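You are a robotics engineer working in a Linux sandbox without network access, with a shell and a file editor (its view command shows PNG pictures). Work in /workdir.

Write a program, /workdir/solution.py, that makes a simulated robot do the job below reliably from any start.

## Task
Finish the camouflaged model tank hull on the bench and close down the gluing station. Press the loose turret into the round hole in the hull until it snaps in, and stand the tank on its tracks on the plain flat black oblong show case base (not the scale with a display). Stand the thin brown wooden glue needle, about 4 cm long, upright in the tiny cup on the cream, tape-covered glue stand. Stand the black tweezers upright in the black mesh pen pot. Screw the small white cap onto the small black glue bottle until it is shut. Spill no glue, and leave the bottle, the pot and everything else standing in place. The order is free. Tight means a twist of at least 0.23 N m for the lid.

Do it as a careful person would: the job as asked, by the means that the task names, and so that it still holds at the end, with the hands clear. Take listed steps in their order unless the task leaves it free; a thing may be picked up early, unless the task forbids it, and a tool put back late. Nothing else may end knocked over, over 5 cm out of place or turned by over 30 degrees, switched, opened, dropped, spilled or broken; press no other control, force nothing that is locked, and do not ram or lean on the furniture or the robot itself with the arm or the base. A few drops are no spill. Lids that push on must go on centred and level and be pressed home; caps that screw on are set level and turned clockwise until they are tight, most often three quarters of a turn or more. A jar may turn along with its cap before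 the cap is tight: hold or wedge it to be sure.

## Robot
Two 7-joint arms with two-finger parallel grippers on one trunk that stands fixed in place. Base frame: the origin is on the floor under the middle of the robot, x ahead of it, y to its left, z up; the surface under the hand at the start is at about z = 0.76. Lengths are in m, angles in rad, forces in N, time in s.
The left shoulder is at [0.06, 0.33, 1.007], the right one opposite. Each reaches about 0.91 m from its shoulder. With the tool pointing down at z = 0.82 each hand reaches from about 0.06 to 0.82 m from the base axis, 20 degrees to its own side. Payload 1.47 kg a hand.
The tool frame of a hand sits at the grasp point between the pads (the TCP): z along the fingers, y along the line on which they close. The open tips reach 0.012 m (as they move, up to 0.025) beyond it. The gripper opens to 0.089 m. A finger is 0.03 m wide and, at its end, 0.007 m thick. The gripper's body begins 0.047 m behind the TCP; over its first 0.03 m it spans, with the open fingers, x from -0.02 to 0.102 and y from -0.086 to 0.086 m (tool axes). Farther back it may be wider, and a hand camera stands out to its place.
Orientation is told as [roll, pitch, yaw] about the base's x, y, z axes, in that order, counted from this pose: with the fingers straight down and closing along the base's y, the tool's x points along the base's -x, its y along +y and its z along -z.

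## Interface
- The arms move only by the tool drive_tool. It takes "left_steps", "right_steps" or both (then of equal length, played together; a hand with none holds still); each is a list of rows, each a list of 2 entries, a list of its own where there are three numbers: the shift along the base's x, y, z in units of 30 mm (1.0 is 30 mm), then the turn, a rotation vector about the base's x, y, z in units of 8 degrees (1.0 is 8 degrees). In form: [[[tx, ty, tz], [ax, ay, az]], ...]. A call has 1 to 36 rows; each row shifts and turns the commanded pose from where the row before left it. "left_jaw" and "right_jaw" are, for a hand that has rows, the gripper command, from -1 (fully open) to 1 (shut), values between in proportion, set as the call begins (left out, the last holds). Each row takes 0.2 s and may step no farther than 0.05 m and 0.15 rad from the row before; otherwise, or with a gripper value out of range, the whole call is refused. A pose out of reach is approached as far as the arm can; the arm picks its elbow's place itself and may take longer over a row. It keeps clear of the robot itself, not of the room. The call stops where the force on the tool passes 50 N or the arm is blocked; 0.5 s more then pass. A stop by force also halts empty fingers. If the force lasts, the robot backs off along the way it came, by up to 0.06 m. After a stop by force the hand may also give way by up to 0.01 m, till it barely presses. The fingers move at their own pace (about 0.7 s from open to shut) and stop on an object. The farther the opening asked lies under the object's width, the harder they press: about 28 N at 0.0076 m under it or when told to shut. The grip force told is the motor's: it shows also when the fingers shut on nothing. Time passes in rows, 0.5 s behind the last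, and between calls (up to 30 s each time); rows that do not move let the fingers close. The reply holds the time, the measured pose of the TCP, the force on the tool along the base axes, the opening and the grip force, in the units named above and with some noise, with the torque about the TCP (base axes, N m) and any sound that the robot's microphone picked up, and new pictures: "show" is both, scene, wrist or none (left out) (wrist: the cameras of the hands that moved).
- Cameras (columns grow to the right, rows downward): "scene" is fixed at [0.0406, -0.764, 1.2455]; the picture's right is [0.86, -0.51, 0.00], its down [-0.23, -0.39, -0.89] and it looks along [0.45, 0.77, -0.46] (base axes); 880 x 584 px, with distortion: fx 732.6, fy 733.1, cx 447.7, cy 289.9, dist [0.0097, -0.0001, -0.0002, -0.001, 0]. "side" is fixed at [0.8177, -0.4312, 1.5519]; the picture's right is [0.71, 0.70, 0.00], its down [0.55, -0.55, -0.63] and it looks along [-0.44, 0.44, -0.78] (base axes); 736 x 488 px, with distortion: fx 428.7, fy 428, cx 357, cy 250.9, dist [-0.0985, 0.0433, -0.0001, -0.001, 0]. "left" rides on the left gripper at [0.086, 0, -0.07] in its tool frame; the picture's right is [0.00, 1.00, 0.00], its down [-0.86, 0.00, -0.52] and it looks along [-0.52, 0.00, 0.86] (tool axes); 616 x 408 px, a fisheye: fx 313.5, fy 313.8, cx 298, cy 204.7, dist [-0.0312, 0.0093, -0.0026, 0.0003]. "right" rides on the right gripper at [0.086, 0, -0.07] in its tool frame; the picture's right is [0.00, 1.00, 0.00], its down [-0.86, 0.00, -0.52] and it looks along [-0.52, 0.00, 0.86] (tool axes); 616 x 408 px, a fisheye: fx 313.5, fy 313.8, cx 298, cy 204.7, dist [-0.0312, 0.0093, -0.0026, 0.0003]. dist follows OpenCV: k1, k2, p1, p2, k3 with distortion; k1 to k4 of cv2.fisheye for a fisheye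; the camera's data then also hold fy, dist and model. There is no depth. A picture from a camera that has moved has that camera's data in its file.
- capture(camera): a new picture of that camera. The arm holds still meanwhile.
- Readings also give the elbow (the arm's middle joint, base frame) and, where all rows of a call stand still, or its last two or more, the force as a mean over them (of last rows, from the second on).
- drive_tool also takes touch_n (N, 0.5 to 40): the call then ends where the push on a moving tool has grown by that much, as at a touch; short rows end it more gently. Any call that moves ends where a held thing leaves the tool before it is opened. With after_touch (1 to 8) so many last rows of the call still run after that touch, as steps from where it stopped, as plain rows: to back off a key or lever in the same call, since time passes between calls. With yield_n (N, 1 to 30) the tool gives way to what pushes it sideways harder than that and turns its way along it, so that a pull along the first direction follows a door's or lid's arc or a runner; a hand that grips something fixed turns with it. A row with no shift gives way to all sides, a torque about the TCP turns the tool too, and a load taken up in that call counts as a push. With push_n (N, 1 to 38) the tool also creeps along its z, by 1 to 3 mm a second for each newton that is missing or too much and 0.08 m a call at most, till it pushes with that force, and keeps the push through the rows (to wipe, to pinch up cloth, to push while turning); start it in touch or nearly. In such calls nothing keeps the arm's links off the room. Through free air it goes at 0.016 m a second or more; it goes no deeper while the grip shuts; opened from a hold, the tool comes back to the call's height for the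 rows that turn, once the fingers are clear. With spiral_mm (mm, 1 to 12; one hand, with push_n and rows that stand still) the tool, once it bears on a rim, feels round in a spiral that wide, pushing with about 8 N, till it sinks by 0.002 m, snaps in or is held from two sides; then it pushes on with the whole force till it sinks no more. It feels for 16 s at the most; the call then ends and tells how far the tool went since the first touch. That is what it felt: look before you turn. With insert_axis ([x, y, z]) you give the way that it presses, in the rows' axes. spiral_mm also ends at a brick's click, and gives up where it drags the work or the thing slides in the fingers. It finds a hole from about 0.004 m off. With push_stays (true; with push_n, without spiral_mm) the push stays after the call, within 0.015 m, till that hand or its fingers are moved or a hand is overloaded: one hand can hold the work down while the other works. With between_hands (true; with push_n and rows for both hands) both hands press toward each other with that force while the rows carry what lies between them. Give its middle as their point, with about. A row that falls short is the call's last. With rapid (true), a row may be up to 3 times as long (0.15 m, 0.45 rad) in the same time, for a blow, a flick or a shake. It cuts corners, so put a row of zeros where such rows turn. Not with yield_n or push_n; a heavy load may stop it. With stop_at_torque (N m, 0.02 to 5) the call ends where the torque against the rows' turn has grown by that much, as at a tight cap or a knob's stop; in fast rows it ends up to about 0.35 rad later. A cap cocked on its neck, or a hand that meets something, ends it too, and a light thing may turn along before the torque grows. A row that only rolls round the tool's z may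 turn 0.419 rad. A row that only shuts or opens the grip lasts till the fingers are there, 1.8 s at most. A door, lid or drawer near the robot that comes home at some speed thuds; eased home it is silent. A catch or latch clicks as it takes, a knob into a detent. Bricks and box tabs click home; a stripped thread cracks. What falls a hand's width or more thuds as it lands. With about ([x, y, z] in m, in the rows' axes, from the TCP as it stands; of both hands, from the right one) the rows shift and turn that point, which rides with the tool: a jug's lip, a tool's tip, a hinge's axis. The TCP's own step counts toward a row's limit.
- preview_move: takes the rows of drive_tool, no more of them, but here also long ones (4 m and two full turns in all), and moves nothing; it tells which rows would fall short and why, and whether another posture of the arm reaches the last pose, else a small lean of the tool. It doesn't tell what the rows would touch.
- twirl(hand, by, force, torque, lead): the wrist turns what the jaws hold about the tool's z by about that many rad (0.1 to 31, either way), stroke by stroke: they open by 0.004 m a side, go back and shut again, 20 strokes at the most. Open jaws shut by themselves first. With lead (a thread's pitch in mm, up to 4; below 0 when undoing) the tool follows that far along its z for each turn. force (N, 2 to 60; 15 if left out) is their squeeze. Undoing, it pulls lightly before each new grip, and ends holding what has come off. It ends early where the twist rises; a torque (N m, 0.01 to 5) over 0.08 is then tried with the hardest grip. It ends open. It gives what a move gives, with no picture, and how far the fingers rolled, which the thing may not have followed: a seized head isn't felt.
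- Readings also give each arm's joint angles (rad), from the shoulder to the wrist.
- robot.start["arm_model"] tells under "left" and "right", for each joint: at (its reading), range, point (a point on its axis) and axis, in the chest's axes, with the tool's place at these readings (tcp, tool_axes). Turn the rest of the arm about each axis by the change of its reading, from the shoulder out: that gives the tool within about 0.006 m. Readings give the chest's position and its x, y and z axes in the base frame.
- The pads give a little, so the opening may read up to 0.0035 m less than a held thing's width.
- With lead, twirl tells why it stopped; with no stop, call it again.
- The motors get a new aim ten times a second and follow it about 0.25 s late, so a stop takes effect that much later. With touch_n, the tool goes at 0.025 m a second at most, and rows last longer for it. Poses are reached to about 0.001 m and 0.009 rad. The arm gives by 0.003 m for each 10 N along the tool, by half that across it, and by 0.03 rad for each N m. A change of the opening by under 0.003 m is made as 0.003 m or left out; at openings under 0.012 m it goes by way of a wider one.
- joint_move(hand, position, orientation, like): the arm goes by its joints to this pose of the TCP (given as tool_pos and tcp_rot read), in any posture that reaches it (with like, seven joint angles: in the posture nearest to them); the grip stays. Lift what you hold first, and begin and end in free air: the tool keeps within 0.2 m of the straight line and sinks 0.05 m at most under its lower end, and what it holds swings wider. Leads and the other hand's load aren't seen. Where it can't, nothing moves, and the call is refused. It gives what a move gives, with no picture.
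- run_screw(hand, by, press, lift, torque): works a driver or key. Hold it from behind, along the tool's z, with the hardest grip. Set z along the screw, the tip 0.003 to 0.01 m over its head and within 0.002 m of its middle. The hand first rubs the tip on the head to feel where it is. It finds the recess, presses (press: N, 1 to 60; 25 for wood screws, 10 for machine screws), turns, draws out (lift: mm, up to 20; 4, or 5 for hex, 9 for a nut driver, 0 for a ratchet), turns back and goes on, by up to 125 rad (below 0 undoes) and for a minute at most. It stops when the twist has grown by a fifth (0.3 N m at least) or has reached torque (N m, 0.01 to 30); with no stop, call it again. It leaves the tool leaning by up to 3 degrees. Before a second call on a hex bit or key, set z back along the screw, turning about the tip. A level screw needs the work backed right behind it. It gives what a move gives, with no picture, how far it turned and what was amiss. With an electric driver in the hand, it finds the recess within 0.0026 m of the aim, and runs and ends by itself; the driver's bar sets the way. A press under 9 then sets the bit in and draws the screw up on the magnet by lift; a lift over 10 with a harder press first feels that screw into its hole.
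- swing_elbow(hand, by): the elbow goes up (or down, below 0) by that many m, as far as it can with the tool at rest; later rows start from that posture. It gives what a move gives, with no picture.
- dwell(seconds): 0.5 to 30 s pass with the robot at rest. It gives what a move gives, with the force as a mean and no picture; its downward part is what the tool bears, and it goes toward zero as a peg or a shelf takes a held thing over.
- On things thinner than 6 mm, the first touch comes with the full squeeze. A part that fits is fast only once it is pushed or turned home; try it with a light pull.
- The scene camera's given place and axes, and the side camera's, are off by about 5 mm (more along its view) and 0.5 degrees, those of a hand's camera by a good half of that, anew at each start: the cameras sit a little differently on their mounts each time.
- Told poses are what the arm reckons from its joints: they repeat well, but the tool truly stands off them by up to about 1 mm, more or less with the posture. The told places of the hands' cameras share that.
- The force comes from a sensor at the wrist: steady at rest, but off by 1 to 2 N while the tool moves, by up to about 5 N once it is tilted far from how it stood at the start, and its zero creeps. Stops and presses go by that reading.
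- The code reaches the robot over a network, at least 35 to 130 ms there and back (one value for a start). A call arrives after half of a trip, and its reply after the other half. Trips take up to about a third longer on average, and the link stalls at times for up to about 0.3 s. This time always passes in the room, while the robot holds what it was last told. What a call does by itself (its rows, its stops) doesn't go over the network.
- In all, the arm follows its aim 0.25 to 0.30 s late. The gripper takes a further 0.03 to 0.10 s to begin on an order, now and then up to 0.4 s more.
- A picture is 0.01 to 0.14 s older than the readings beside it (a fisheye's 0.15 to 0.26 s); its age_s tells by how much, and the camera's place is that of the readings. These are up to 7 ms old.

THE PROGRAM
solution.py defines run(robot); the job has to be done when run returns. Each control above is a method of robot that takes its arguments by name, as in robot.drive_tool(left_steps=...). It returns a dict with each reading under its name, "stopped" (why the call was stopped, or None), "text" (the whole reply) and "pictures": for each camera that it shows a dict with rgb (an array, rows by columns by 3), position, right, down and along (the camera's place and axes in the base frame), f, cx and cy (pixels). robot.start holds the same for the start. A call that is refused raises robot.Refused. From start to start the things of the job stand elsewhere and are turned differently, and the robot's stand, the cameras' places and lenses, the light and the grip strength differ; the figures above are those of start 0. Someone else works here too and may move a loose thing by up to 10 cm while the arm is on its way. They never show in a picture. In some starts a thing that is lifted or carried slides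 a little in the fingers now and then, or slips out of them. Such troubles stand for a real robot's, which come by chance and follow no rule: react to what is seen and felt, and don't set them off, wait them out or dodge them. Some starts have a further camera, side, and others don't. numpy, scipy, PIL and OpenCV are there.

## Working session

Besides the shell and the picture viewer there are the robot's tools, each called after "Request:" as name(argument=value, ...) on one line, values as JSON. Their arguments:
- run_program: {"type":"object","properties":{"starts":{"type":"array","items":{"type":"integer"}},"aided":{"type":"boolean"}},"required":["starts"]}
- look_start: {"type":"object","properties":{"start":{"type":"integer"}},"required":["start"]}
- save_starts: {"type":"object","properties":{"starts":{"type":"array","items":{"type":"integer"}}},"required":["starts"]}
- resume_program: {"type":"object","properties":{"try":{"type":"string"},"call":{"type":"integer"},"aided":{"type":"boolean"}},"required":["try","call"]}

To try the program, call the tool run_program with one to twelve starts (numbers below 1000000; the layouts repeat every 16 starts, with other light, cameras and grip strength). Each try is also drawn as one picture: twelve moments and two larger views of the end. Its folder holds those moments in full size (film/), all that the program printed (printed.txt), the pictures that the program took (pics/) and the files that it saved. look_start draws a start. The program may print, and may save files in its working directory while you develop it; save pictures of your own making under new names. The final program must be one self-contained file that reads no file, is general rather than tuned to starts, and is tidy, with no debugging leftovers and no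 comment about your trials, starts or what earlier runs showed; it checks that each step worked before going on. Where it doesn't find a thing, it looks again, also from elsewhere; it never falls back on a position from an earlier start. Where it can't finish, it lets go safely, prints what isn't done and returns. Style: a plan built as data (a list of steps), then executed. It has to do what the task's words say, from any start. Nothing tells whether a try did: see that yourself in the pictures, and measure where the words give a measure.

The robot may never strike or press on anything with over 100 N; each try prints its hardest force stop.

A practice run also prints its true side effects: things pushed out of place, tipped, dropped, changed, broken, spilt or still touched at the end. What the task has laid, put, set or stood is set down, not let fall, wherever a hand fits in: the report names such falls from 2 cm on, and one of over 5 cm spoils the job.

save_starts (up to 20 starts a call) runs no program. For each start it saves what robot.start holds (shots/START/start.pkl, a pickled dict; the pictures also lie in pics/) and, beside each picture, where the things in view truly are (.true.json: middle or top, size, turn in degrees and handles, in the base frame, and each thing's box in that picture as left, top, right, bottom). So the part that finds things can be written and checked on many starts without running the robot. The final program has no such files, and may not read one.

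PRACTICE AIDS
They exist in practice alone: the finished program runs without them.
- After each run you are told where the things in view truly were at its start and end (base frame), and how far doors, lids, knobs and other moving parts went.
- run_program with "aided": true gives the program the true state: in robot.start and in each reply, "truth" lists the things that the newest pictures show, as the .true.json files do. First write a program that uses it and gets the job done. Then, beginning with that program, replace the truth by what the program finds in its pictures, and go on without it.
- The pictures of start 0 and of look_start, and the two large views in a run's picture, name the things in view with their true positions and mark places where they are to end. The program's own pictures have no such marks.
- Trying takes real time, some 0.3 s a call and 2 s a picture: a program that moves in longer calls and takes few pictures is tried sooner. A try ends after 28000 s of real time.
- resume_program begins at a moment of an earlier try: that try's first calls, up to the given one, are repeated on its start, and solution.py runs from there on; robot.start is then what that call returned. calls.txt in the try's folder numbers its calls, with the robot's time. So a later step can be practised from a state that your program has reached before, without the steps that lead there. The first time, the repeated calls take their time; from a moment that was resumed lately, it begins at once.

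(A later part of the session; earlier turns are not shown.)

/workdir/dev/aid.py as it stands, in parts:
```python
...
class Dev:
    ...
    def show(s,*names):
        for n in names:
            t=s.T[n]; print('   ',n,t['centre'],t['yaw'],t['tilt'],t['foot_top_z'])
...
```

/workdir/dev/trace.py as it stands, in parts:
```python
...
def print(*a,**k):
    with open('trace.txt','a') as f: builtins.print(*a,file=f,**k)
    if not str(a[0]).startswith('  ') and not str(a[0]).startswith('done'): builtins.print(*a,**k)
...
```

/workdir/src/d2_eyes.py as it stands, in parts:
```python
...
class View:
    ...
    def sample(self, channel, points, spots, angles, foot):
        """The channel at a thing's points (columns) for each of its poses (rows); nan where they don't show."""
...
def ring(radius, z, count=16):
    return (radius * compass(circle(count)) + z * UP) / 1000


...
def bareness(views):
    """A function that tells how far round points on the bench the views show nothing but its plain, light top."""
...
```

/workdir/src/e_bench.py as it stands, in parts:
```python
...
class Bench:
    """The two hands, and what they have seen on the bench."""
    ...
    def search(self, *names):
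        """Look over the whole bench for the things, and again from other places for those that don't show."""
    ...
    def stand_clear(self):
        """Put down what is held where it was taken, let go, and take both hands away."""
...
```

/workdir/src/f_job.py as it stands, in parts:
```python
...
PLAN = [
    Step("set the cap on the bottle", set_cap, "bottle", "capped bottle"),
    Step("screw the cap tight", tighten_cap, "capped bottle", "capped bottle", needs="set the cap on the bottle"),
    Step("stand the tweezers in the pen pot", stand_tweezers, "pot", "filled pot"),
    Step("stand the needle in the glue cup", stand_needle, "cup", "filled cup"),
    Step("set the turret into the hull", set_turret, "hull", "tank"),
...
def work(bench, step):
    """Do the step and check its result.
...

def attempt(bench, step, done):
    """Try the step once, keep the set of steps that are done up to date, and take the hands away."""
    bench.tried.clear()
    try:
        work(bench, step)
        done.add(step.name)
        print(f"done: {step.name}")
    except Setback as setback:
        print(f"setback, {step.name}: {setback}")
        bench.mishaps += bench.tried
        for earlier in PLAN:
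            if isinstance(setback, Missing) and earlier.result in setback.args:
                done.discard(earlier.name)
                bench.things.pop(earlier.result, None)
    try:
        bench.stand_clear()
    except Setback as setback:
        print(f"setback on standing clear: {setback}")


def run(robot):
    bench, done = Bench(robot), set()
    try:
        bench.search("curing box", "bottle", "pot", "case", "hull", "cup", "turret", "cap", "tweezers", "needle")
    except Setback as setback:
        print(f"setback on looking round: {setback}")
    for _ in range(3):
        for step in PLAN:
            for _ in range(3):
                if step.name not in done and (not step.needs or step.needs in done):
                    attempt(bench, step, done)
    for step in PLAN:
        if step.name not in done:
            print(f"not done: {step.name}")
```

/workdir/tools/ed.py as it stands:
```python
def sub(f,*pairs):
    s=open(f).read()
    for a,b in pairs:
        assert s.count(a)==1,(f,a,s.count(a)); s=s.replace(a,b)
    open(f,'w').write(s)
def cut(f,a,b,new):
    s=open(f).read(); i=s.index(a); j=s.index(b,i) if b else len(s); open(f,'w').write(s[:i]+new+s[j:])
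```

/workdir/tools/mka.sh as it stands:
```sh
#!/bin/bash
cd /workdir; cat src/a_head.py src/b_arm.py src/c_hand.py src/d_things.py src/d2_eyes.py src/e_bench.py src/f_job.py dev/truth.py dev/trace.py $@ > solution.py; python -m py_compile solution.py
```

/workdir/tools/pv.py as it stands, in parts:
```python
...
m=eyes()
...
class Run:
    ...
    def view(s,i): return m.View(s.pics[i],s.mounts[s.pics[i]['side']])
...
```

Request:
run_program(starts=[32,34,36,37,38,39], aided=true)

```text
start 32: the program ran to its end; ended at 539 s after 340 calls; force stops 0; side effects: none; picture: runs/053_start32/film.png
truly, at the start (base frame, m): model tank hull middle [0.368, 0.074, 0.771], turned -106.0 degrees; case top [0.316, 0.19, 0.772], turned -86.0 degrees; glue needle middle [0.273, 0.125, 0.762], turned -90.0 degrees; glue cup top [0.331, -0.041, 0.779], turned -90.0 degrees; black tweezers middle [0.264, -0.289, 0.764], turned -65.0 degrees; pen pot top [0.62, -0.237, 0.764], turned 113.0 degrees; lens glue bottle middle [0.664, -0.089, 0.796], turned 116.0 degrees; curing box power switch middle [0.495, -0.365, 0.866], turned to 8.0 degrees (shut 8.0, open -8.0); lid middle [0.48, -0.22, 0.768], turned -90.0 degrees; used foil sheet middle [0.36, -0.212, 0.76], its own corners [[0.309, -0.193, 0.76], [0.323, -0.251, 0.76], [0.41, -0.231, 0.76], [0.397, -0.172, 0.76]], 100% lying open; holographic foil sheet middle [0.345, -0.141, 0.76], its own corners [[0.282, -0.115, 0.76], [0.299, -0.192, 0.765], [0.408, -0.168, 0.76], [0.391, -0.09, 0.76]], 100% lying open; model road wheel middle [0.384, -0.08, 0.766], turned 83.0 degrees; small parts tin middle [0.38, -0.066, 0.769], turned -90.0 degrees; model road wheel middle [0.396, -0.058, 0.766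], turned 87.0 degrees; clear backing film middle [0.288, -0.196, 0.76], its own corners [[0.271, -0.174, 0.76], [0.284, -0.223, 0.76], [0.305, -0.217, 0.76], [0.292, -0.169, 0.76]], 100% lying open; pen pot middle [0.62, -0.237, 0.809], turned 113.0 degrees
truly, at the end (base frame, m): model tank hull middle [0.322, 0.192, 0.783], turned -87.0 degrees; case top [0.316, 0.19, 0.772], turned -86.0 degrees; glue needle middle [0.329, -0.039, 0.795], turned -119.0 degrees; glue cup top [0.331, -0.041, 0.779], turned -90.0 degrees; black tweezers middle [0.631, -0.214, 0.832], turned -120.0 degrees; pen pot top [0.62, -0.237, 0.764], turned 113.0 degrees; lens glue bottle middle [0.667, -0.087, 0.796], turned 105.0 degrees; curing box start button middle [0.495, -0.49, 0.867], slid to -0.0 (shut 0.0, open 0.004); curing box power switch middle [0.495, -0.365, 0.866], turned to 8.0 degrees (shut 8.0, open -8.0); nearly empty bag of model parts middle [0.325, 0.354, 0.765]; curing box middle [0.55, -0.43, 0.812], turned -90.0 degrees; curing box drawer middle [0.499, -0.43, 0.782], slid to 0.0 (shut 0.0, open 0.15); curing box cord middle [0.367, -0.624, 0.775]; dusting brush middle [0.462, 0.345, 0.765], turned -86.0 degrees; model turret middle [0.292, 0.19, 0.796], turned -88.0 degrees; inspection card middle [0.49, 0.52, 0.76], turned -97.0 degrees
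truly, parts that move: curing box power switch turns from 8 (shut) to -8 (open) degrees: 8 at the start, 8 to 8 on the way, 8 at the end; curing box start button slides from 0 (shut) to 4 (open) mm: -0 at the start, -0 to -0 on the way, -0 at the end; zero button slides from 0 (shut) to 4 (open) mm: -0 at the start, -0 to -0 on the way, -0 at the end; count button slides from 0 (shut) to 5 (open) mm: -0 at the start, -0 to -0 on the way, -0 at the end; black tweezers leaf turns from 0 (shut) to 2 (open) degrees: -0 at the start, -0 to -0 on the way, -0 at the end; curing box drawer slides from 0 (shut) to 150 (open) mm: 0 at the start, 0 to 0 on the way, 0 at the end; fume fan switch turns from 8 (shut) to -8 (open) degrees: 8 at the start, 8 to 8 on the way, 8 at the end; fan rotor turns from 0 (shut) to 360 (open) degrees: 0 at the start, 0 to 0 on the way, 0 at the end

start 34: the program ran to its end; ended at 552 s after 338 calls; force stops 0; side effects: none; picture: runs/053_start34/film.png
truly, at the start (base frame, m): model tank hull middle [0.396, 0.051, 0.771], turned -95.0 degrees; case top [0.304, 0.191, 0.772], turned 77.0 degrees; glue needle middle [0.323, 0.125, 0.762], turned -90.0 degrees; glue cup top [0.381, -0.041, 0.779], turned -90.0 degrees; black tweezers middle [0.342, -0.275, 0.764], turned -17.0 degrees; pen pot top [0.607, -0.259, 0.764], turned 80.0 degrees; lens glue bottle middle [0.489, 0.08, 0.796], turned 86.0 degrees; show case middle [0.304, 0.191, 0.766], turned 77.0 degrees; holographic foil sheet middle [0.395, -0.141, 0.76], its own corners [[0.332, -0.114, 0.76], [0.349, -0.192, 0.765], [0.458, -0.168, 0.76], [0.441, -0.09, 0.76]], 100% lying open; model road wheel middle [0.434, -0.08, 0.766], turned 83.0 degrees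; clear backing film middle [0.338, -0.196, 0.76], its own corners [[0.321, -0.174, 0.76], [0.334, -0.223, 0.76], [0.355, -0.217, 0.76], [0.342, -0.169, 0.76]], 100% lying open; small parts tin middle [0.43, -0.066, 0.769], turned -90.0 degrees; taped glue stand middle [0.377, -0.039, 0.779], turned -97.0 degrees; used foil sheet middle [0.41, -0.212, 0.76], its own corners [[0.359, -0.193, 0.76], [0.373, -0.251, 0.76], [0.46, -0.231, 0.76], [0.447, -0.172, 0.76]], 100% lying open; model road wheel middle [0.446, -0.058, 0.766], turned 87.0 degrees; rolled tape scrap middle [0.412, -0.034, 0.762], turned 7.0 degrees
truly, at the end (base frame, m): model tank hull middle [0.31, 0.191, 0.783], turned -105.0 degrees; case top [0.304, 0.191, 0.772], turned 77.0 degrees; glue needle middle [0.379, -0.04, 0.795], turned -109.0 degrees; glue cup top [0.381, -0.041, 0.779], turned -90.0 degrees; black tweezers middle [0.633, -0.302, 0.828], turned -61.0 degrees; pen pot top [0.606, -0.258, 0.764], turned 79.0 degrees; lens glue bottle middle [0.49, 0.082, 0.796], turned 78.0 degrees; curing box start button middle [0.545, -0.49, 0.867], slid to -0.0 (shut 0.0, open 0.004); curing box power switch middle [0.545, -0.365, 0.866], turned to 8.0 degrees (shut 8.0, open -8.0); nearly empty bag of model parts middle [0.375, 0.354, 0.765]; model turret middle [0.28, 0.199, 0.796], turned -105.0 degrees; curing box cord middle [0.417, -0.623, 0.775]; curing box middle [0.6, -0.43, 0.812], turned -90.0 degrees; curing box drawer middle [0.549, -0.43, 0.782], slid to 0.0 (shut 0.0, open 0.15); model road wheel middle [0.266, -0.218, 0.762], turned 50.0 degrees; model road wheel middle [0.28, -0.216, 0.762], turned 22.0 degrees
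truly, parts that move: curing box start button slides from 0 (shut) to 4 (open) mm: -0 at the start, -0 to -0 on the way, -0 at the end; curing box power switch turns from 8 (shut) to -8 (open) degrees: 8 at the start, 8 to 8 on the way, 8 at the end; zero button slides from 0 (shut) to 4 (open) mm: -0 at the start, -0 to -0 on the way, -0 at the end; count button slides from 0 (shut) to 5 (open) mm: -0 at the start, -0 to -0 on the way, -0 at the end; black tweezers leaf turns from 0 (shut) to 2 (open) degrees: -0 at the start, -0 to 1.9 on the way, -0 at the end; curing box drawer slides from 0 (shut) to 150 (open) mm: 0 at the start, 0 to 0 on the way, 0 at the end; fume fan switch turns from 8 (shut) to -8 (open) degrees: 8 at the start, 8 to 8 on the way, 8 at the end; fan rotor turns from 0 (shut) to 360 (open) degrees: 0 at the start, 0 to 0 on the way, 0 at the end

start 36: the program ran to its end; ended at 565 s after 345 calls; force stops 0; side effects: none; picture: runs/053_start36/film.png
truly, at the start (base frame, m): model tank hull middle [0.409, 0.103, 0.771], turned 19.0 degrees; case top [0.38, 0.22, 0.772], turned -90.0 degrees; glue needle middle [0.323, 0.125, 0.762], turned -90.0 degrees; glue cup top [0.381, -0.041, 0.779], turned -90.0 degrees; black tweezers middle [0.317, -0.26, 0.764], turned 174.0 degrees; pen pot top [0.637, -0.195, 0.764], turned -162.0 degrees; lens glue bottle middle [0.544, -0.172, 0.796], turned -138.0 degrees; curing box power switch middle [0.545, -0.365, 0.866], turned to 8.0 degrees (shut 8.0, open -8.0); used foil sheet middle [0.41, -0.212, 0.76], its own corners [[0.359, -0.193, 0.76], [0.373, -0.251, 0.76], [0.46, -0.231, 0.76], [0.447, -0.172, 0.76]], 100% lying open; lid middle [0.53, -0.22, 0.768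], turned -90.0 degrees; black tweezers leaf middle [0.325, -0.265, 0.764], turned to -0.0 degrees (shut 0.0, open 2.0); clear backing film middle [0.338, -0.196, 0.76], its own corners [[0.321, -0.174, 0.76], [0.334, -0.223, 0.76], [0.355, -0.217, 0.76], [0.342, -0.169, 0.76]], 100% lying open; show case middle [0.38, 0.22, 0.766], turned -90.0 degrees; holographic foil sheet middle [0.395, -0.141, 0.76], its own corners [[0.332, -0.115, 0.76], [0.349, -0.192, 0.765], [0.458, -0.168, 0.76], [0.441, -0.09, 0.76]], 100% lying open; curing box start button middle [0.545, -0.49, 0.867], slid to -0.0 (shut 0.0, open 0.004); curing box middle [0.6, -0.43, 0.812], turned -90.0 degrees
truly, at the end (base frame, m): model tank hull middle [0.377, 0.22, 0.783], turned 89.0 degrees; case top [0.38, 0.22, 0.772], turned -90.0 degrees; glue needle middle [0.379, -0.041, 0.795], turned -107.0 degrees; glue cup top [0.381, -0.041, 0.779], turned -90.0 degrees; black tweezers middle [0.663, -0.193, 0.833], turned -180.0 degrees; pen pot top [0.637, -0.195, 0.764], turned -162.0 degrees; lens glue bottle middle [0.548, -0.172, 0.796], turned -147.0 degrees; curing box start button middle [0.545, -0.49, 0.867], slid to -0.0 (shut 0.0, open 0.004); curing box power switch middle [0.545, -0.365, 0.866], turned to 8.0 degrees (shut 8.0, open -8.0); nearly empty bag of model parts middle [0.375, 0.354, 0.765]; model turret middle [0.407, 0.219, 0.796], turned 88.0 degrees; curing box cord middle [0.417, -0.624, 0.775]; curing box middle [0.6, -0.43, 0.812], turned -90.0 degrees; curing box drawer middle [0.549, -0.43, 0.782], slid to 0.0 (shut 0.0, open 0.15); model road wheel middle [0.266, -0.218, 0.762], turned 50.0 degrees; model road wheel middle [0.28, -0.216, 0.762], turned 22.0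 degrees
truly, parts that move: curing box power switch turns from 8 (shut) to -8 (open) degrees: 8 at the start, 8 to 8 on the way, 8 at the end; black tweezers leaf turns from 0 (shut) to 2 (open) degrees: -0 at the start, -0 to -0 on the way, -0 at the end; curing box start button slides from 0 (shut) to 4 (open) mm: -0 at the start, -0 to -0 on the way, -0 at the end; zero button slides from 0 (shut) to 4 (open) mm: -0 at the start, -0 to -0 on the way, -0 at the end; count button slides from 0 (shut) to 5 (open) mm: -0 at the start, -0 to -0 on the way, -0 at the end; bench scale tare button slides from 0 (shut) to 2 (open) mm: -0 at the start, -0 to -0 on the way, -0 at the end; curing box drawer slides from 0 (shut) to 150 (open) mm: 0 at the start, 0 to 0 on the way, 0 at the end; fume fan switch turns from 8 (shut) to -8 (open) degrees: 8 at the start, 8 to 8 on the way, 8 at the end

start 37: the program ran to its end; ended at 616 s after 382 calls; force stops 0; side effects: none; picture: runs/053_start37/film.png
truly, at the start (base frame, m): model tank hull middle [0.396, 0.101, 0.771], turned -95.0 degrees; case top [0.312, 0.234, 0.772], turned -99.0 degrees; glue needle middle [0.323, 0.175, 0.762], turned -90.0 degrees; glue cup top [0.381, 0.009, 0.779], turned -90.0 degrees; black tweezers middle [0.314, -0.24, 0.764], turned -115.0 degrees; pen pot top [0.637, -0.186, 0.764], turned 156.0 degrees; lens glue bottle middle [0.479, -0.094, 0.796], turned 20.0 degrees; curing box power switch middle [0.545, -0.315, 0.866], turned to 8.0 degrees (shut 8.0, open -8.0); used foil sheet middle [0.41, -0.162, 0.76], its own corners [[0.359, -0.143, 0.76], [0.373, -0.201, 0.76], [0.46, -0.181, 0.76], [0.447, -0.122, 0.76]], 100% lying open; show case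 middle [0.312, 0.234, 0.766], turned -99.0 degrees; lid middle [0.53, -0.17, 0.768], turned -90.0 degrees; model stowage box middle [0.455, 0.08, 0.761], turned 20.0 degrees; holographic foil sheet middle [0.395, -0.091, 0.76], its own corners [[0.332, -0.065, 0.76], [0.349, -0.142, 0.765], [0.458, -0.118, 0.76], [0.441, -0.04, 0.76]], 100% lying open; clear backing film middle [0.338, -0.146, 0.76], its own corners [[0.321, -0.124, 0.76], [0.334, -0.173, 0.76], [0.355, -0.167, 0.76], [0.342, -0.119, 0.76]], 100% lying open; black tweezers leaf middle [0.321, -0.234, 0.764], turned to -0.0 degrees (shut 0.0, open 2.0); foil snippet middle [0.466, 0.058, 0.76], its own corners [[0.458, 0.067, 0.76], [0.456, 0.051, 0.76], [0.474, 0.049, 0.76], [0.476, 0.065, 0.76]], 100% lying open
truly, at the end (base frame, m): model tank hull middle [0.318, 0.233, 0.783], turned -98.0 degrees; case top [0.312, 0.234, 0.772], turned -99.0 degrees; glue needle middle [0.379, 0.009, 0.795], turned -57.0 degrees; glue cup top [0.381, 0.009, 0.779], turned -90.0 degrees; black tweezers middle [0.648, -0.164, 0.832], turned -119.0 degrees; pen pot top [0.637, -0.186, 0.764], turned 156.0 degrees; lens glue bottle middle [0.48, -0.092, 0.796], turned 14.0 degrees; curing box start button middle [0.545, -0.44, 0.867], slid to -0.0 (shut 0.0, open 0.004); nearly empty bag of model parts middle [0.375, 0.404, 0.765]; curing box power switch middle [0.545, -0.315, 0.866], turned to 8.0 degrees (shut 8.0, open -8.0); model turret middle [0.288, 0.238, 0.796], turned -100.0 degrees; curing box cord middle [0.417, -0.574, 0.775]; show case middle [0.312, 0.234, 0.766], turned -99.0 degrees; dusting brush middle [0.512, 0.395, 0.765], turned -86.0 degrees; curing box middle [0.6, -0.38, 0.812], turned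 -90.0 degrees; curing box drawer middle [0.549, -0.38, 0.782], slid to 0.0 (shut 0.0, open 0.15)
truly, parts that move: curing box power switch turns from 8 (shut) to -8 (open) degrees: 8 at the start, 8 to 8 on the way, 8 at the end; black tweezers leaf turns from 0 (shut) to 2 (open) degrees: -0 at the start, -0 to -0 on the way, -0 at the end; curing box start button slides from 0 (shut) to 4 (open) mm: -0 at the start, -0 to -0 on the way, -0 at the end; zero button slides from 0 (shut) to 4 (open) mm: -0 at the start, -0 to -0 on the way, -0 at the end; count button slides from 0 (shut) to 5 (open) mm: -0 at the start, -0 to -0 on the way, -0 at the end; curing box drawer slides from 0 (shut) to 150 (open) mm: 0 at the start, 0 to 0 on the way, 0 at the end; fume fan switch turns from 8 (shut) to -8 (open) degrees: 8 at the start, 8 to 8 on the way, 8 at the end; fan rotor turns from 0 (shut) to 360 (open) degrees: 0 at the start, 0 to 0 on the way, 0 at the end

start 38: the program ran to its end; ended at 515 s after 314 calls; force stops 0; side effects: none; picture: runs/053_start38/film.png
truly, at the start (base frame, m): model tank hull middle [0.51, 0.209, 0.771], turned 6.0 degrees; case top [0.38, 0.256, 0.772], turned -93.0 degrees; glue needle middle [0.323, 0.175, 0.762], turned -90.0 degrees; glue cup top [0.381, 0.009, 0.779], turned -90.0 degrees; black tweezers middle [0.277, -0.072, 0.764], turned 82.0 degrees; pen pot top [0.687, -0.173, 0.764], turned 41.0 degrees; lens glue bottle middle [0.41, -0.243, 0.796], turned -116.0 degrees; curing box power switch middle [0.545, -0.315, 0.866], turned to 8.0 degrees (shut 8.0, open -8.0); used foil sheet middle [0.41, -0.162, 0.76], its own corners [[0.359, -0.143, 0.76], [0.373, -0.201, 0.76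], [0.46, -0.181, 0.76], [0.447, -0.122, 0.76]], 100% lying open; lid middle [0.53, -0.17, 0.768], turned -90.0 degrees; holographic foil sheet middle [0.395, -0.091, 0.76], its own corners [[0.332, -0.065, 0.76], [0.349, -0.142, 0.765], [0.458, -0.118, 0.76], [0.441, -0.04, 0.76]], 100% lying open; clear backing film middle [0.338, -0.146, 0.76], its own corners [[0.321, -0.124, 0.76], [0.334, -0.173, 0.76], [0.355, -0.167, 0.76], [0.342, -0.119, 0.76]], 100% lying open; show case middle [0.38, 0.256, 0.766], turned -93.0 degrees; model road wheel middle [0.434, -0.03, 0.766], turned 83.0 degrees; small parts tin middle [0.43, -0.016, 0.769], turned -90.0 degrees; model road wheel middle [0.446, -0.008, 0.766], turned 87.0 degrees
truly, at the end (base frame, m): model tank hull middle [0.374, 0.255, 0.783], turned 86.0 degrees; case top [0.38, 0.256, 0.772], turned -93.0 degrees; glue needle middle [0.379, 0.009, 0.795], turned -80.0 degrees; glue cup top [0.381, 0.009, 0.779], turned -90.0 degrees; black tweezers middle [0.701, -0.195, 0.832], turned 120.0 degrees; pen pot top [0.687, -0.173, 0.764], turned 41.0 degrees; lens glue bottle middle [0.41, -0.24, 0.796], turned -122.0 degrees; curing box start button middle [0.545, -0.44, 0.867], slid to -0.0 (shut 0.0, open 0.004); nearly empty bag of model parts middle [0.375, 0.404, 0.765]; lid middle [0.41, -0.24, 0.829], turned 4.0 degrees; curing box power switch middle [0.545, -0.315, 0.866], turned to 8.0 degrees (shut 8.0, open -8.0); model turret middle [0.404, 0.252, 0.796], turned 85.0 degrees; curing box cord middle [0.417, -0.574, 0.775]; show case middle [0.38, 0.256, 0.766], turned -93.0 degrees; dusting brush middle [0.512, 0.395, 0.765], turned -86.0 degrees; curing box middle [0.6, -0.38, 0.812], turned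 -90.0 degrees
truly, parts that move: curing box power switch turns from 8 (shut) to -8 (open) degrees: 8 at the start, 8 to 8 on the way, 8 at the end; curing box start button slides from 0 (shut) to 4 (open) mm: -0 at the start, -0 to -0 on the way, -0 at the end; zero button slides from 0 (shut) to 4 (open) mm: -0 at the start, -0 to -0 on the way, -0 at the end; count button slides from 0 (shut) to 5 (open) mm: -0 at the start, -0 to -0 on the way, -0 at the end; curing box drawer slides from 0 (shut) to 150 (open) mm: 0 at the start, 0 to 0 on the way, 0 at the end; fume fan switch turns from 8 (shut) to -8 (open) degrees: 8 at the start, 8 to 8 on the way, 8 at the end; fan rotor turns from 0 (shut) to 360 (open) degrees: 0 at the start, 0 to 0 on the way, 0 at the end; black tweezers leaf turns from 0 (shut) to 2 (open) degrees: -0 at the start, -0 to -0 on the way, -0 at the end

start 39: the program ran to its end; ended at 2279 s after 1758 calls; force stops 0; side effects: glue needle on the floor; picture: runs/053_start39/film.png
truly, at the start (base frame, m): model tank hull middle [0.371, 0.128, 0.771], turned 101.0 degrees; case top [0.282, 0.242, 0.772], turned 84.0 degrees; glue needle middle [0.273, 0.125, 0.762], turned -90.0 degrees; glue cup top [0.331, -0.041, 0.779], turned -90.0 degrees; black tweezers middle [0.227, -0.122, 0.764], turned 82.0 degrees; pen pot top [0.626, -0.185, 0.764], turned -172.0 degrees; lens glue bottle middle [0.454, -0.16, 0.796], turned 66.0 degrees; curing box power switch middle [0.495, -0.365, 0.866], turned to 8.0 degrees (shut 8.0, open -8.0); lid middle [0.48, -0.22, 0.768], turned -90.0 degrees; used foil sheet middle [0.36, -0.212, 0.76], its own corners [[0.309, -0.193, 0.76], [0.323, -0.251, 0.76],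 [0.41, -0.231, 0.76], [0.397, -0.172, 0.76]], 100% lying open; holographic foil sheet middle [0.345, -0.141, 0.76], its own corners [[0.282, -0.115, 0.76], [0.299, -0.192, 0.765], [0.408, -0.168, 0.76], [0.391, -0.09, 0.76]], 100% lying open; clear backing film middle [0.288, -0.196, 0.76], its own corners [[0.271, -0.174, 0.76], [0.284, -0.223, 0.76], [0.305, -0.217, 0.76], [0.292, -0.169, 0.76]], 100% lying open; model road wheel middle [0.384, -0.08, 0.766], turned 83.0 degrees; small parts tin middle [0.38, -0.066, 0.769], turned -90.0 degrees; model road wheel middle [0.396, -0.058, 0.766], turned 87.0 degrees; curing box middle [0.55, -0.43, 0.812], turned -90.0 degrees
truly, at the end (base frame, m): model tank hull middle [0.277, 0.243, 0.783], turned 82.0 degrees; case top [0.282, 0.242, 0.772], turned 84.0 degrees; glue cup top [0.331, -0.041, 0.779], turned -90.0 degrees; black tweezers middle [0.629, -0.212, 0.833], turned 92.0 degrees; pen pot top [0.626, -0.186, 0.764], turned -173.0 degrees; lens glue bottle middle [0.455, -0.158, 0.796], turned 59.0 degrees; curing box start button middle [0.495, -0.49, 0.867], slid to -0.0 (shut 0.0, open 0.004); curing box power switch middle [0.495, -0.365, 0.866], turned to 8.0 degrees (shut 8.0, open -8.0); nearly empty bag of model parts middle [0.325, 0.354, 0.765]; model turret middle [0.307, 0.239, 0.796], turned 82.0 degrees; curing box middle [0.55, -0.43, 0.812], turned -90.0 degrees; curing box drawer middle [0.499, -0.43, 0.782], slid to 0.0 (shut 0.0, open 0.15); curing box cord middle [0.367, -0.624, 0.775]; dusting brush middle [0.462, 0.345, 0.765], turned -86.0 degrees; show case middle [0.282, 0.242, 0.766], turned 84.0 degrees; inspection card middle [0.49, 0.52, 0.76], turned -97.0 degrees
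truly, parts that move: curing box power switch turns from 8 (shut) to -8 (open) degrees: 8 at the start, 8 to 8 on the way, 8 at the end; curing box start button slides from 0 (shut) to 4 (open) mm: -0 at the start, -0 to -0 on the way, -0 at the end; zero button slides from 0 (shut) to 4 (open) mm: -0 at the start, -0 to -0 on the way, -0 at the end; count button slides from 0 (shut) to 5 (open) mm: -0 at the start, -0 to -0 on the way, -0 at the end; curing box drawer slides from 0 (shut) to 150 (open) mm: 0 at the start, 0 to 0 on the way, 0 at the end; fume fan switch turns from 8 (shut) to -8 (open) degrees: 8 at the start, 8 to 8 on the way, 8 at the end; fan rotor turns from 0 (shut) to 360 (open) degrees: 0 at the start, 0 to 0 on the way, 0 at the end; black tweezers leaf turns from 0 (shut) to 2 (open) degrees: -0 at the start, -0 to 0.6 on the way, -0 at the end
setback, stand the needle in the glue cup: the needle slipped out of the fingers
setback, stand the needle in the glue cup: no filled cup is to be seen
setback, stand the needle in the glue cup: nowhere to be seen: needle
setback, stand the needle in the glue cup: nowhere to be seen: needle
setback, stand the needle in the glue cup: nowhere to be seen: needle
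setback, stand the needle in the glue cup: nowhere to be seen: needle
setback, stand the needle in the glue cup: nowhere to be seen: needle
setback, stand the needle in the glue cup: nowhere to be seen: needle
setback, stand the needle in the glue cup: nowhere to be seen: needle
setback, stand the needle in the glue cup: nowhere to be seen: needle
not done: stand the needle in the glue cup
```

```bash
cd /workdir; sed -n '/done: stand the tweezers/,$p' runs/053_start39/trace.txt | grep -v "reach () .*\[ *0.3 *-*0.44" | cut -c1-190 | head -40; grep -n "heard" runs/053_start39/trace.txt | head; python tools/pecks.py '053_*' 2>&1 | tail -3; for s in 32 34 36 37 38 39; do echo == $s; grep -A60 "reach ('hull',).*-> \[" runs/053_start$s/trace.txt | sed -n '/reach/,/reach ()/p' | grep "peck\|touch" | head -30 | awk '{printf "%s", $1=="peck" ? $NF" " : "T "}'; echo; grep -A60 "reach ('bottle',).*-> \[" runs/053_start$s/trace.txt | sed -n '1,/press/p' | grep "peck\|touch" | awk '{printf "%s", $1=="peck" ? $NF" " : "T "}'; echo; done
```

```text
done: stand the tweezers in the pen pot
   reach () left [0.2872 0.1508 0.8261] [225.  31.] ->  cost 0.0 cpu 0.2 t 321
   located [20] needle 0.95 [0.2609 0.1241] -0 err [-0.8 -0.9] -0.2
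   reach () right [ 0.2937 -0.0413  0.8451] [ 0. 31.] ->  cost 1.0 cpu 0.4 t 335
   located [21] cup 0.98 [ 0.3327 -0.0414] 0 err [-0.4 -0.1] 0.0
   reach ('needle',) right [0.2229 0.1242 0.8261] [-0. 31.] -> [0.246  0.1241 0.7846] [-0. 63.] cost 0.3 cpu 0.5 t 339
   located [22] needle 0.98 [0.2621 0.1245] 1 err [ 0.3 -0.5] 1.3
   touch True [0.2485 0.126  0.7847] [ 1. 63.] aim z 0.7806 F [ 0.3 -0.3 -0.2] gap 0.0132
   shut right 0.0036 [0.2492 0.126  0.7844] [ 1. 63.] F [ 0.5 -0.8  5.3]
   STOPPED drive_tool stopped in row 16 (right hand): the held thing left the tool; the commanded pose is now the measured one [ 0.3492 -0.046   0.8582] [-15. -18.] t 354
setback, stand the needle in the glue cup: the needle slipped out of the fingers
   heard thud t 355
   reach () left [ 0.3595 -0.0145  0.8621] [225.  31.] ->  cost 0.0 cpu 0.3 t 366
      [23 t=367] glue needle: [0.273, 0.125, 0.762] -90.0 -> [-0.025, 0.286, 0.002] -96.0 tilt 90
   located [23] ['filled cup'] [[0.49, 0.46, 0.39]] None
   reach () left [ 0.3707 -0.0414  0.8621] [180.  31.] ->  cost 0.0 cpu 0.2 t 377
   located [24] ['filled cup'] [[0.51, 0.33, 0.32]] None
   reach () right [ 0.2946 -0.0414  0.8621] [ 0. 31.] ->  cost 0.0 cpu 0.4 t 392
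   located [25] ['filled cup'] [[0.55, 0.45, 0.4]] None
setback, stand the needle in the glue cup: no filled cup is to be seen
   reach () left [0.3369 0.3369 0.9761] [225.  31.] ->  cost 0.0 cpu 0.1 t 403
   reach () left [0.49   0.498  0.9761] [270.  31.] ->  cost 0.0 cpu 0.1 t 407
   reach () left [0.6    0.348  0.9761] [270.  31.] ->  cost 0.0 cpu 0.1 t 411
   reach () left [0.58   0.138  0.9761] [270.  31.] ->  cost 0.0 cpu 0.1 t 415
   reach () left [0.3369 0.1269 0.9761] [225.  31.] ->  cost 0.0 cpu 0.1 t 419
   reach () right [ 0.31   -0.272   0.9761] [270.  31.] ->  cost 0.0 cpu 0.1 t 427
   reach () right [ 0.49   -0.422   0.9761] [270.  31.] ->  cost 0.0 cpu 0.1 t 431
   reach () right [ 0.5731 -0.2831  0.9761] [315.  31.] ->  cost 0.0 cpu 0.1 t 435
   reach () right [ 0.5531 -0.0731  0.9761] [315.  31.] ->  cost 0.0 cpu 0.1 t 439
   reach () right [ 0.2831 -0.0731  0.9761] [315.  31.] ->  cost 0.0 cpu 0.1 t 443
   found needle 0.36 [0.4675 0.2378] -105
   reach () left [0.4675 0.2758 0.8261] [270.  31.] ->  cost 0.0 cpu 0.2 t 453
   located [36] ['needle'] [[0.24]] None
   reach () left [0.3369 0.3369 0.9761] [225.  31.] ->  cost 0.0 cpu 0.1 t 457
   reach () left [0.4631 0.4869 0.9761] [315.  31.] ->  cost 0.0 cpu 0.1 t 462
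   reach () left [0.5731 0.3369 0.9761] [315.  31.] ->  cost 0.0 cpu 0.1 t 466
   reach () left [0.5531 0.1269 0.9761] [315.  31.] ->  cost 0.0 cpu 0.1 t 470
   reach () left [0.3369 0.1269 0.9761] [225.  31.] ->  cost 0.0 cpu 0.1 t 475
   reach () right [ 0.31   -0.272   0.9761] [270.  31.] ->  cost 0.0 cpu 0.1 t 482
   reach () right [ 0.49   -0.422   0.9761] [270.  31.] ->  cost 0.0 cpu 0.1 t 486
98:   heard thud t 355
246:   heard snap t 911
0 mean nan sd nan
== bottle
0 mean nan sd nan
== 32
T 0.3 T T T T T T 
T 0.2 T 
== 34
T -0.2 T T T T T T 
T 0.1 T 
== 36
T 0.3 T T T T T T 
T 3.4 3.3 3.2 3.3 3.5 3.3 3.5 0.2 T 
== 37
T 3.9 0.1 T T T T T T 
T 3.0 3.6 3.3 3.7 4.3 0.1 T 
== 38
T 0.0 T T T T T T 
T 0.1 T 
== 39
T 4.7 -0.1 T T T T T T 
T 0.1 T 
```

View /workdir/runs/053_start39/film.png

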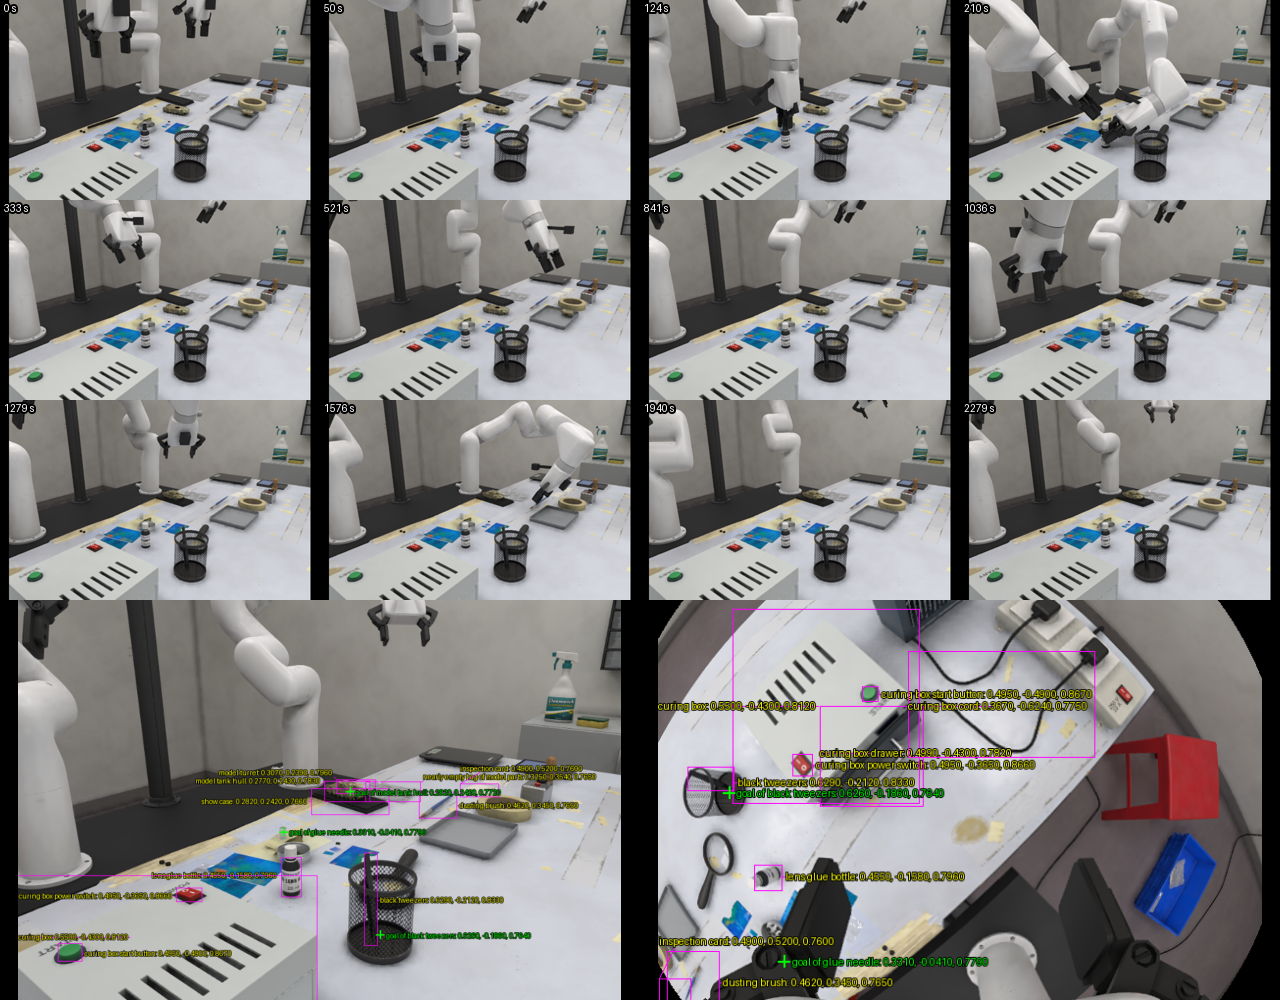

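```bash
cd /workdir; ls -ld --time-style=full-iso runs/053_* | awk '{print $7,$9}' | cut -c1-8,19-; for f in runs/0[3-5]*/trace.txt; do grep -n -B3 "slipped out" $f | grep -v "^--" | awk -v f=${f#runs/} '/shut/{s=$0} /STOPPED/{p=$0; sub(/.*measured one/,"",p); r=$0; sub(/.*in row /,"",r); sub(/ .*/,"",r)} /slipped/{n=$0; sub(/.*: the /,"",n); sub(/ slipped.*/,"",n); print substr(f,1,11), n, "row",r, p; p="";r=""}'; done; echo; grep -c "shut" runs/0[3-5]*/trace.txt | wc -l
```

```text
21:28:18 runs/053_start32
21:29:25 runs/053_start34
21:29:24 runs/053_start36
21:30:57 runs/053_start37
21:27:31 runs/053_start38
22:31:52 runs/053_start39
037_start21 tank row  
037_start22 tweezers row  
037_start25 tank row  
042_start22 tweezers row  
042_start22 needle row  
042_start25 tweezers row  
042_start25 needle row  
042_start25 turret row  
042_start25 needle row  
042_start29 tank row  
044_start20 turret row  
048_start32 tweezers row 6  [ 0.2427 -0.2369  0.9387] [-64.  38.] t 375
048_start32 tweezers row 166-  [ 0.6135 -0.2206  1.0674] [-147.  -25.] t 516
053_start39 needle row 16  [ 0.3492 -0.046   0.8582] [-15. -18.] t 354

51
```

```bash
cd /workdir; grep -n "" runs/053_start39/calls.txt | sed -n '205,225p' | cut -c1-200; ls runs/053_start39/film | head -20; grep -h "located\|found" runs/053_start3[24678]/trace.txt | awk '{$1=$1};1' | grep -i "none\|hull\|turret\|tank " | cut -c1-100 | grep -v "^found" | head -50
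```

```text
205:205 340.0 s dwell
206:206 340.1 s capture
207:207 341.6 s drive_tool
208:208 343.2 s drive_tool
209:209 347.7 s drive_tool
210:210 348.5 s drive_tool
211:211 349.7 s drive_tool
212:212 350.4 s preview_move
213:213 354.2 s drive_tool
214:214 355.2 s drive_tool
215:215 356.4 s drive_tool
216:216 356.5 s preview_move
217:217 360.1 s drive_tool
218:218 361.5 s drive_tool
219:219 361.9 s preview_move
220:220 365.9 s drive_tool
221:221 366.9 s dwell
222:222 367.0 s capture
223:223 367.2 s preview_move
224:224 371.2 s drive_tool
225:225 372.1 s drive_tool
00_0s.png
01_50s.png
02_124s.png
03_210s.png
04_333s.png
05_521s.png
06_841s.png
07_1036s.png
08_1279s.png
09_1576s.png
10_1940s.png
11_2279s.png
located [24] turret 0.94 [0.6102 0.2664] -179 err [-0.8 -1. ] -0.2
located [25] hull 0.99 [0.3642 0.0754] 164 err [-0.4 0.4] -0.1
located [26] turret 0.95 [0.6108 0.267 ] -179 err [-0.2 -0.5] -0.3
located [27] tank 0.79 [0.3644 0.0762] 165 err [-1.3 0.2] 1.3
located [28] tank 0.80 [0.3644 0.0755] 165 err [-1.2 -0.4] 1.1
located [29] tank 0.80 [0.3666 0.0753] 166 err [-2. 0.3] 1.5
located [30] tank 0.76 [0.3664 0.0755] 166 err [-2.3 0.6] 1.6
located [32] tank 0.78 [0.3668 0.0751] 165 err [-1.8 0.1] 1.4
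located [33] tank on its base 1.00 [0.3168 0.1906] 4 err [0.8 0.6] -0.5
located [24] turret 0.94 [0.6615 0.2672] -179 err [ 0.5 -0.3] -0.1
located [25] hull 0.84 [0.3939 0.0517] 175 err [1.4 0.4] 0.1
located [26] turret 0.95 [0.6615 0.2676] -179 err [0.5 0.1] -0.2
located [27] tank 0.73 [0.3934 0.0511] 176 err [-0.2 -0.2] 1.4
located [28] tank 0.71 [0.3933 0.0508] 177 err [-0.2 -0.5] 2.0
located [29] tank 0.71 [0.3965 0.0499] 177 err [ 0. -0.4] 2.0
located [30] tank 0.72 [0.3954 0.0505] 177 err [-1.1 0.2] 2.0
located [32] tank 0.70 [0.3968 0.0501] 177 err [ 0.3 -0.2] 2.1
located [33] tank on its base 0.87 [0.3046 0.192 ] -13 err [0.6 1. ] 179.5
located [24] turret 0.95 [0.6601 0.2653] -180 err [-0.9 -2.2] -0.5
located [25] hull 1.00 [0.4095 0.0994] -71 err [-0.6 -0.3] -0.2
located [26] turret 0.95 [0.66 0.2661] -180 err [-1. -1.4] -0.5
located [27] tank 0.79 [0.4112 0.0997] -70 err [ 0.1 -1. ] 1.2
located [28] tank 0.75 [0.4108 0.0992] -70 err [-0.3 -1.5] 1.4
located [29] tank 0.78 [0.4121 0.0977] -70 err [-0.1 -1. ] 1.3
located [30] tank 0.75 [0.4124 0.0978] -70 err [ 0.3 -0.8] 1.2
located [32] tank 0.77 [0.4126 0.0964] -70 err [ 0.5 -2.3] 1.3
located [33] tank on its base 1.00 [0.3791 0.2208] -0 err [-0.9 0.8] -0.3
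located [20] ['needle'] [[]] None
located [35] turret 0.94 [0.6606 0.3162] -179 err [-0.4 -1.3] -0.2
located [36] hull 0.84 [0.3927 0.1016] 175 err [0.2 0.3] -0.0
located [37] turret 0.94 [0.6608 0.3167] -179 err [-0.2 -0.8] -0.4
located [38] tank 0.69 [0.3922 0.1015] 175 err [-0.3 -0.8] 0.0
located [39] tank 0.70 [0.3921 0.1013] 175 err [-0.4 -1. ] -0.1
located [40] tank 0.72 [0.3942 0.1012] 175 err [-1.3 -0.1] 0.1
located [41] tank 0.69 [0.3935 0.1015] 175 err [-2. 0.2] 0.2
located [43] tank 0.69 [0.3943 0.101 ] 175 err [-1.3 -0.3] -0.2
located [44] tank on its base 0.97 [0.312 0.2344] -9 err [0. 0.4] 0.0
located [24] turret 0.95 [0.6592 0.3157] -179 err [-1.8 -1.8] -0.3
located [25] hull 0.99 [0.5096 0.2048] -84 err [-0.7 -0.7] 0.2
located [26] turret 0.94 [0.6596 0.3159] -179 err [-1.4 -1.6] -0.4
located [27] tank 0.79 [0.5105 0.2034] -83 err [ 0.1 -2.1] 0.8
located [28] tank 0.79 [0.5102 0.2032] -83 err [-0.2 -2.3] 1.2
located [29] tank 0.81 [0.5117 0.2022] -82 err [ 0.3 -1.3] 1.0
located [30] tank 0.80 [0.5117 0.2021] -82 err [ 0.2 -1.4] 1.1
located [32] tank 0.83 [0.5117 0.2012] -82 err [ 0.3 -2.3] 1.5
located [33] tank on its base 1.00 [0.3787 0.256 ] -3 err [-1.3 0. ] -0.3
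```

```bash
cd /workdir; export OMP_NUM_THREADS=1; python - <<'E'
import sys; sys.path.insert(0,'tools')
from ed import *
cut('src/f_job.py','def attempt(',None,'''def attempt(bench, step, done):
    """Try the step once, note in done how things stand, and take the hands away; tells whether to try again at once."""
    bench.tried.clear()
    again = False
    try:
        work(bench, step)
        done.add(step.name)
        print(f"done: {step.name}")
    except Missing as missing:
        print(f"setback, {step.name}: {missing}")
        for earlier in PLAN:
            if earlier.result in missing.args:
                done.discard(earlier.name)
                bench.things.pop(earlier.result, None)
    except Setback as setback:
        print(f"setback, {step.name}: {setback}")
        bench.mishaps += bench.tried
        again = True
    try:
        bench.stand_clear()
    except Setback as setback:
        print(f"setback on standing clear: {setback}")
    return again


def run(robot):
    bench, done = Bench(robot), set()
    try:
        bench.search("curing box", "bottle", "pot", "case", "hull", "cup", "turret", "cap", "tweezers", "needle")
    except Setback as setback:
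        print(f"setback on looking round: {setback}")
    for step in PLAN * 3:
        if step.name not in done and (not step.needs or step.needs in done):
            for _ in range(3):
                if not attempt(bench, step, done):
                    break
    for step in PLAN:
        if step.name not in done:
            print(f"not done: {step.name}")
''')
E
cat > /tmp/t2.py <<'E'
import sys; sys.path.insert(0,'/workdir/tools')
from pv import *
from scipy import ndimage
ims=[]
for path in ['runs/053_start36','runs/053_start34','runs/053_start32','runs/053_start38']:
    r=Run(path); V=[r.view(i) for i in range(r.n)]
    cell, corner = 0.002, np.array([0.1, -0.6])
    spots = (np.mgrid[:350, :600].transpose(1, 2, 0) * cell + corner) @ [1, 1j]
    S=np.array([v.sample(m.STREAK, m.ring(1.0,0,5), spots.ravel(), np.zeros(1), m.BENCH).max(1).reshape(spots.shape) for v in V])
    S[[abs(spots - v.spot) > 0.25 for v in V]] = np.nan
    import warnings; warnings.simplefilter('ignore')
    M=np.nanmean(S,0); med=np.nanmedian(M); lo=np.nanpercentile(M,20)
    print(path,med,lo)
    B=m.bareness(V)(np.stack([spots.real,spots.imag],-1))
    crop=(slice(30,200),slice(220,420))
    a=np.clip(np.nan_to_num(M)/0.06*255,0,255).astype(np.uint8)[crop]
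    b=np.clip(B/0.04*255,0,255).astype(np.uint8)[crop]
    ims.append(np.vstack([cv2.resize(x,None,fx=2,fy=2,interpolation=cv2.INTER_NEAREST) for x in (a,b)]))
cv2.imwrite('view/show.png',np.hstack(ims))
E
python /tmp/t2.py
```

```text
runs/053_start36 0.0073736296 0.0030869686
runs/053_start34 0.0080291005 0.00407868
runs/053_start32 0.008526711 0.0050277133
runs/053_start38 0.0075131347 0.0031166135
```

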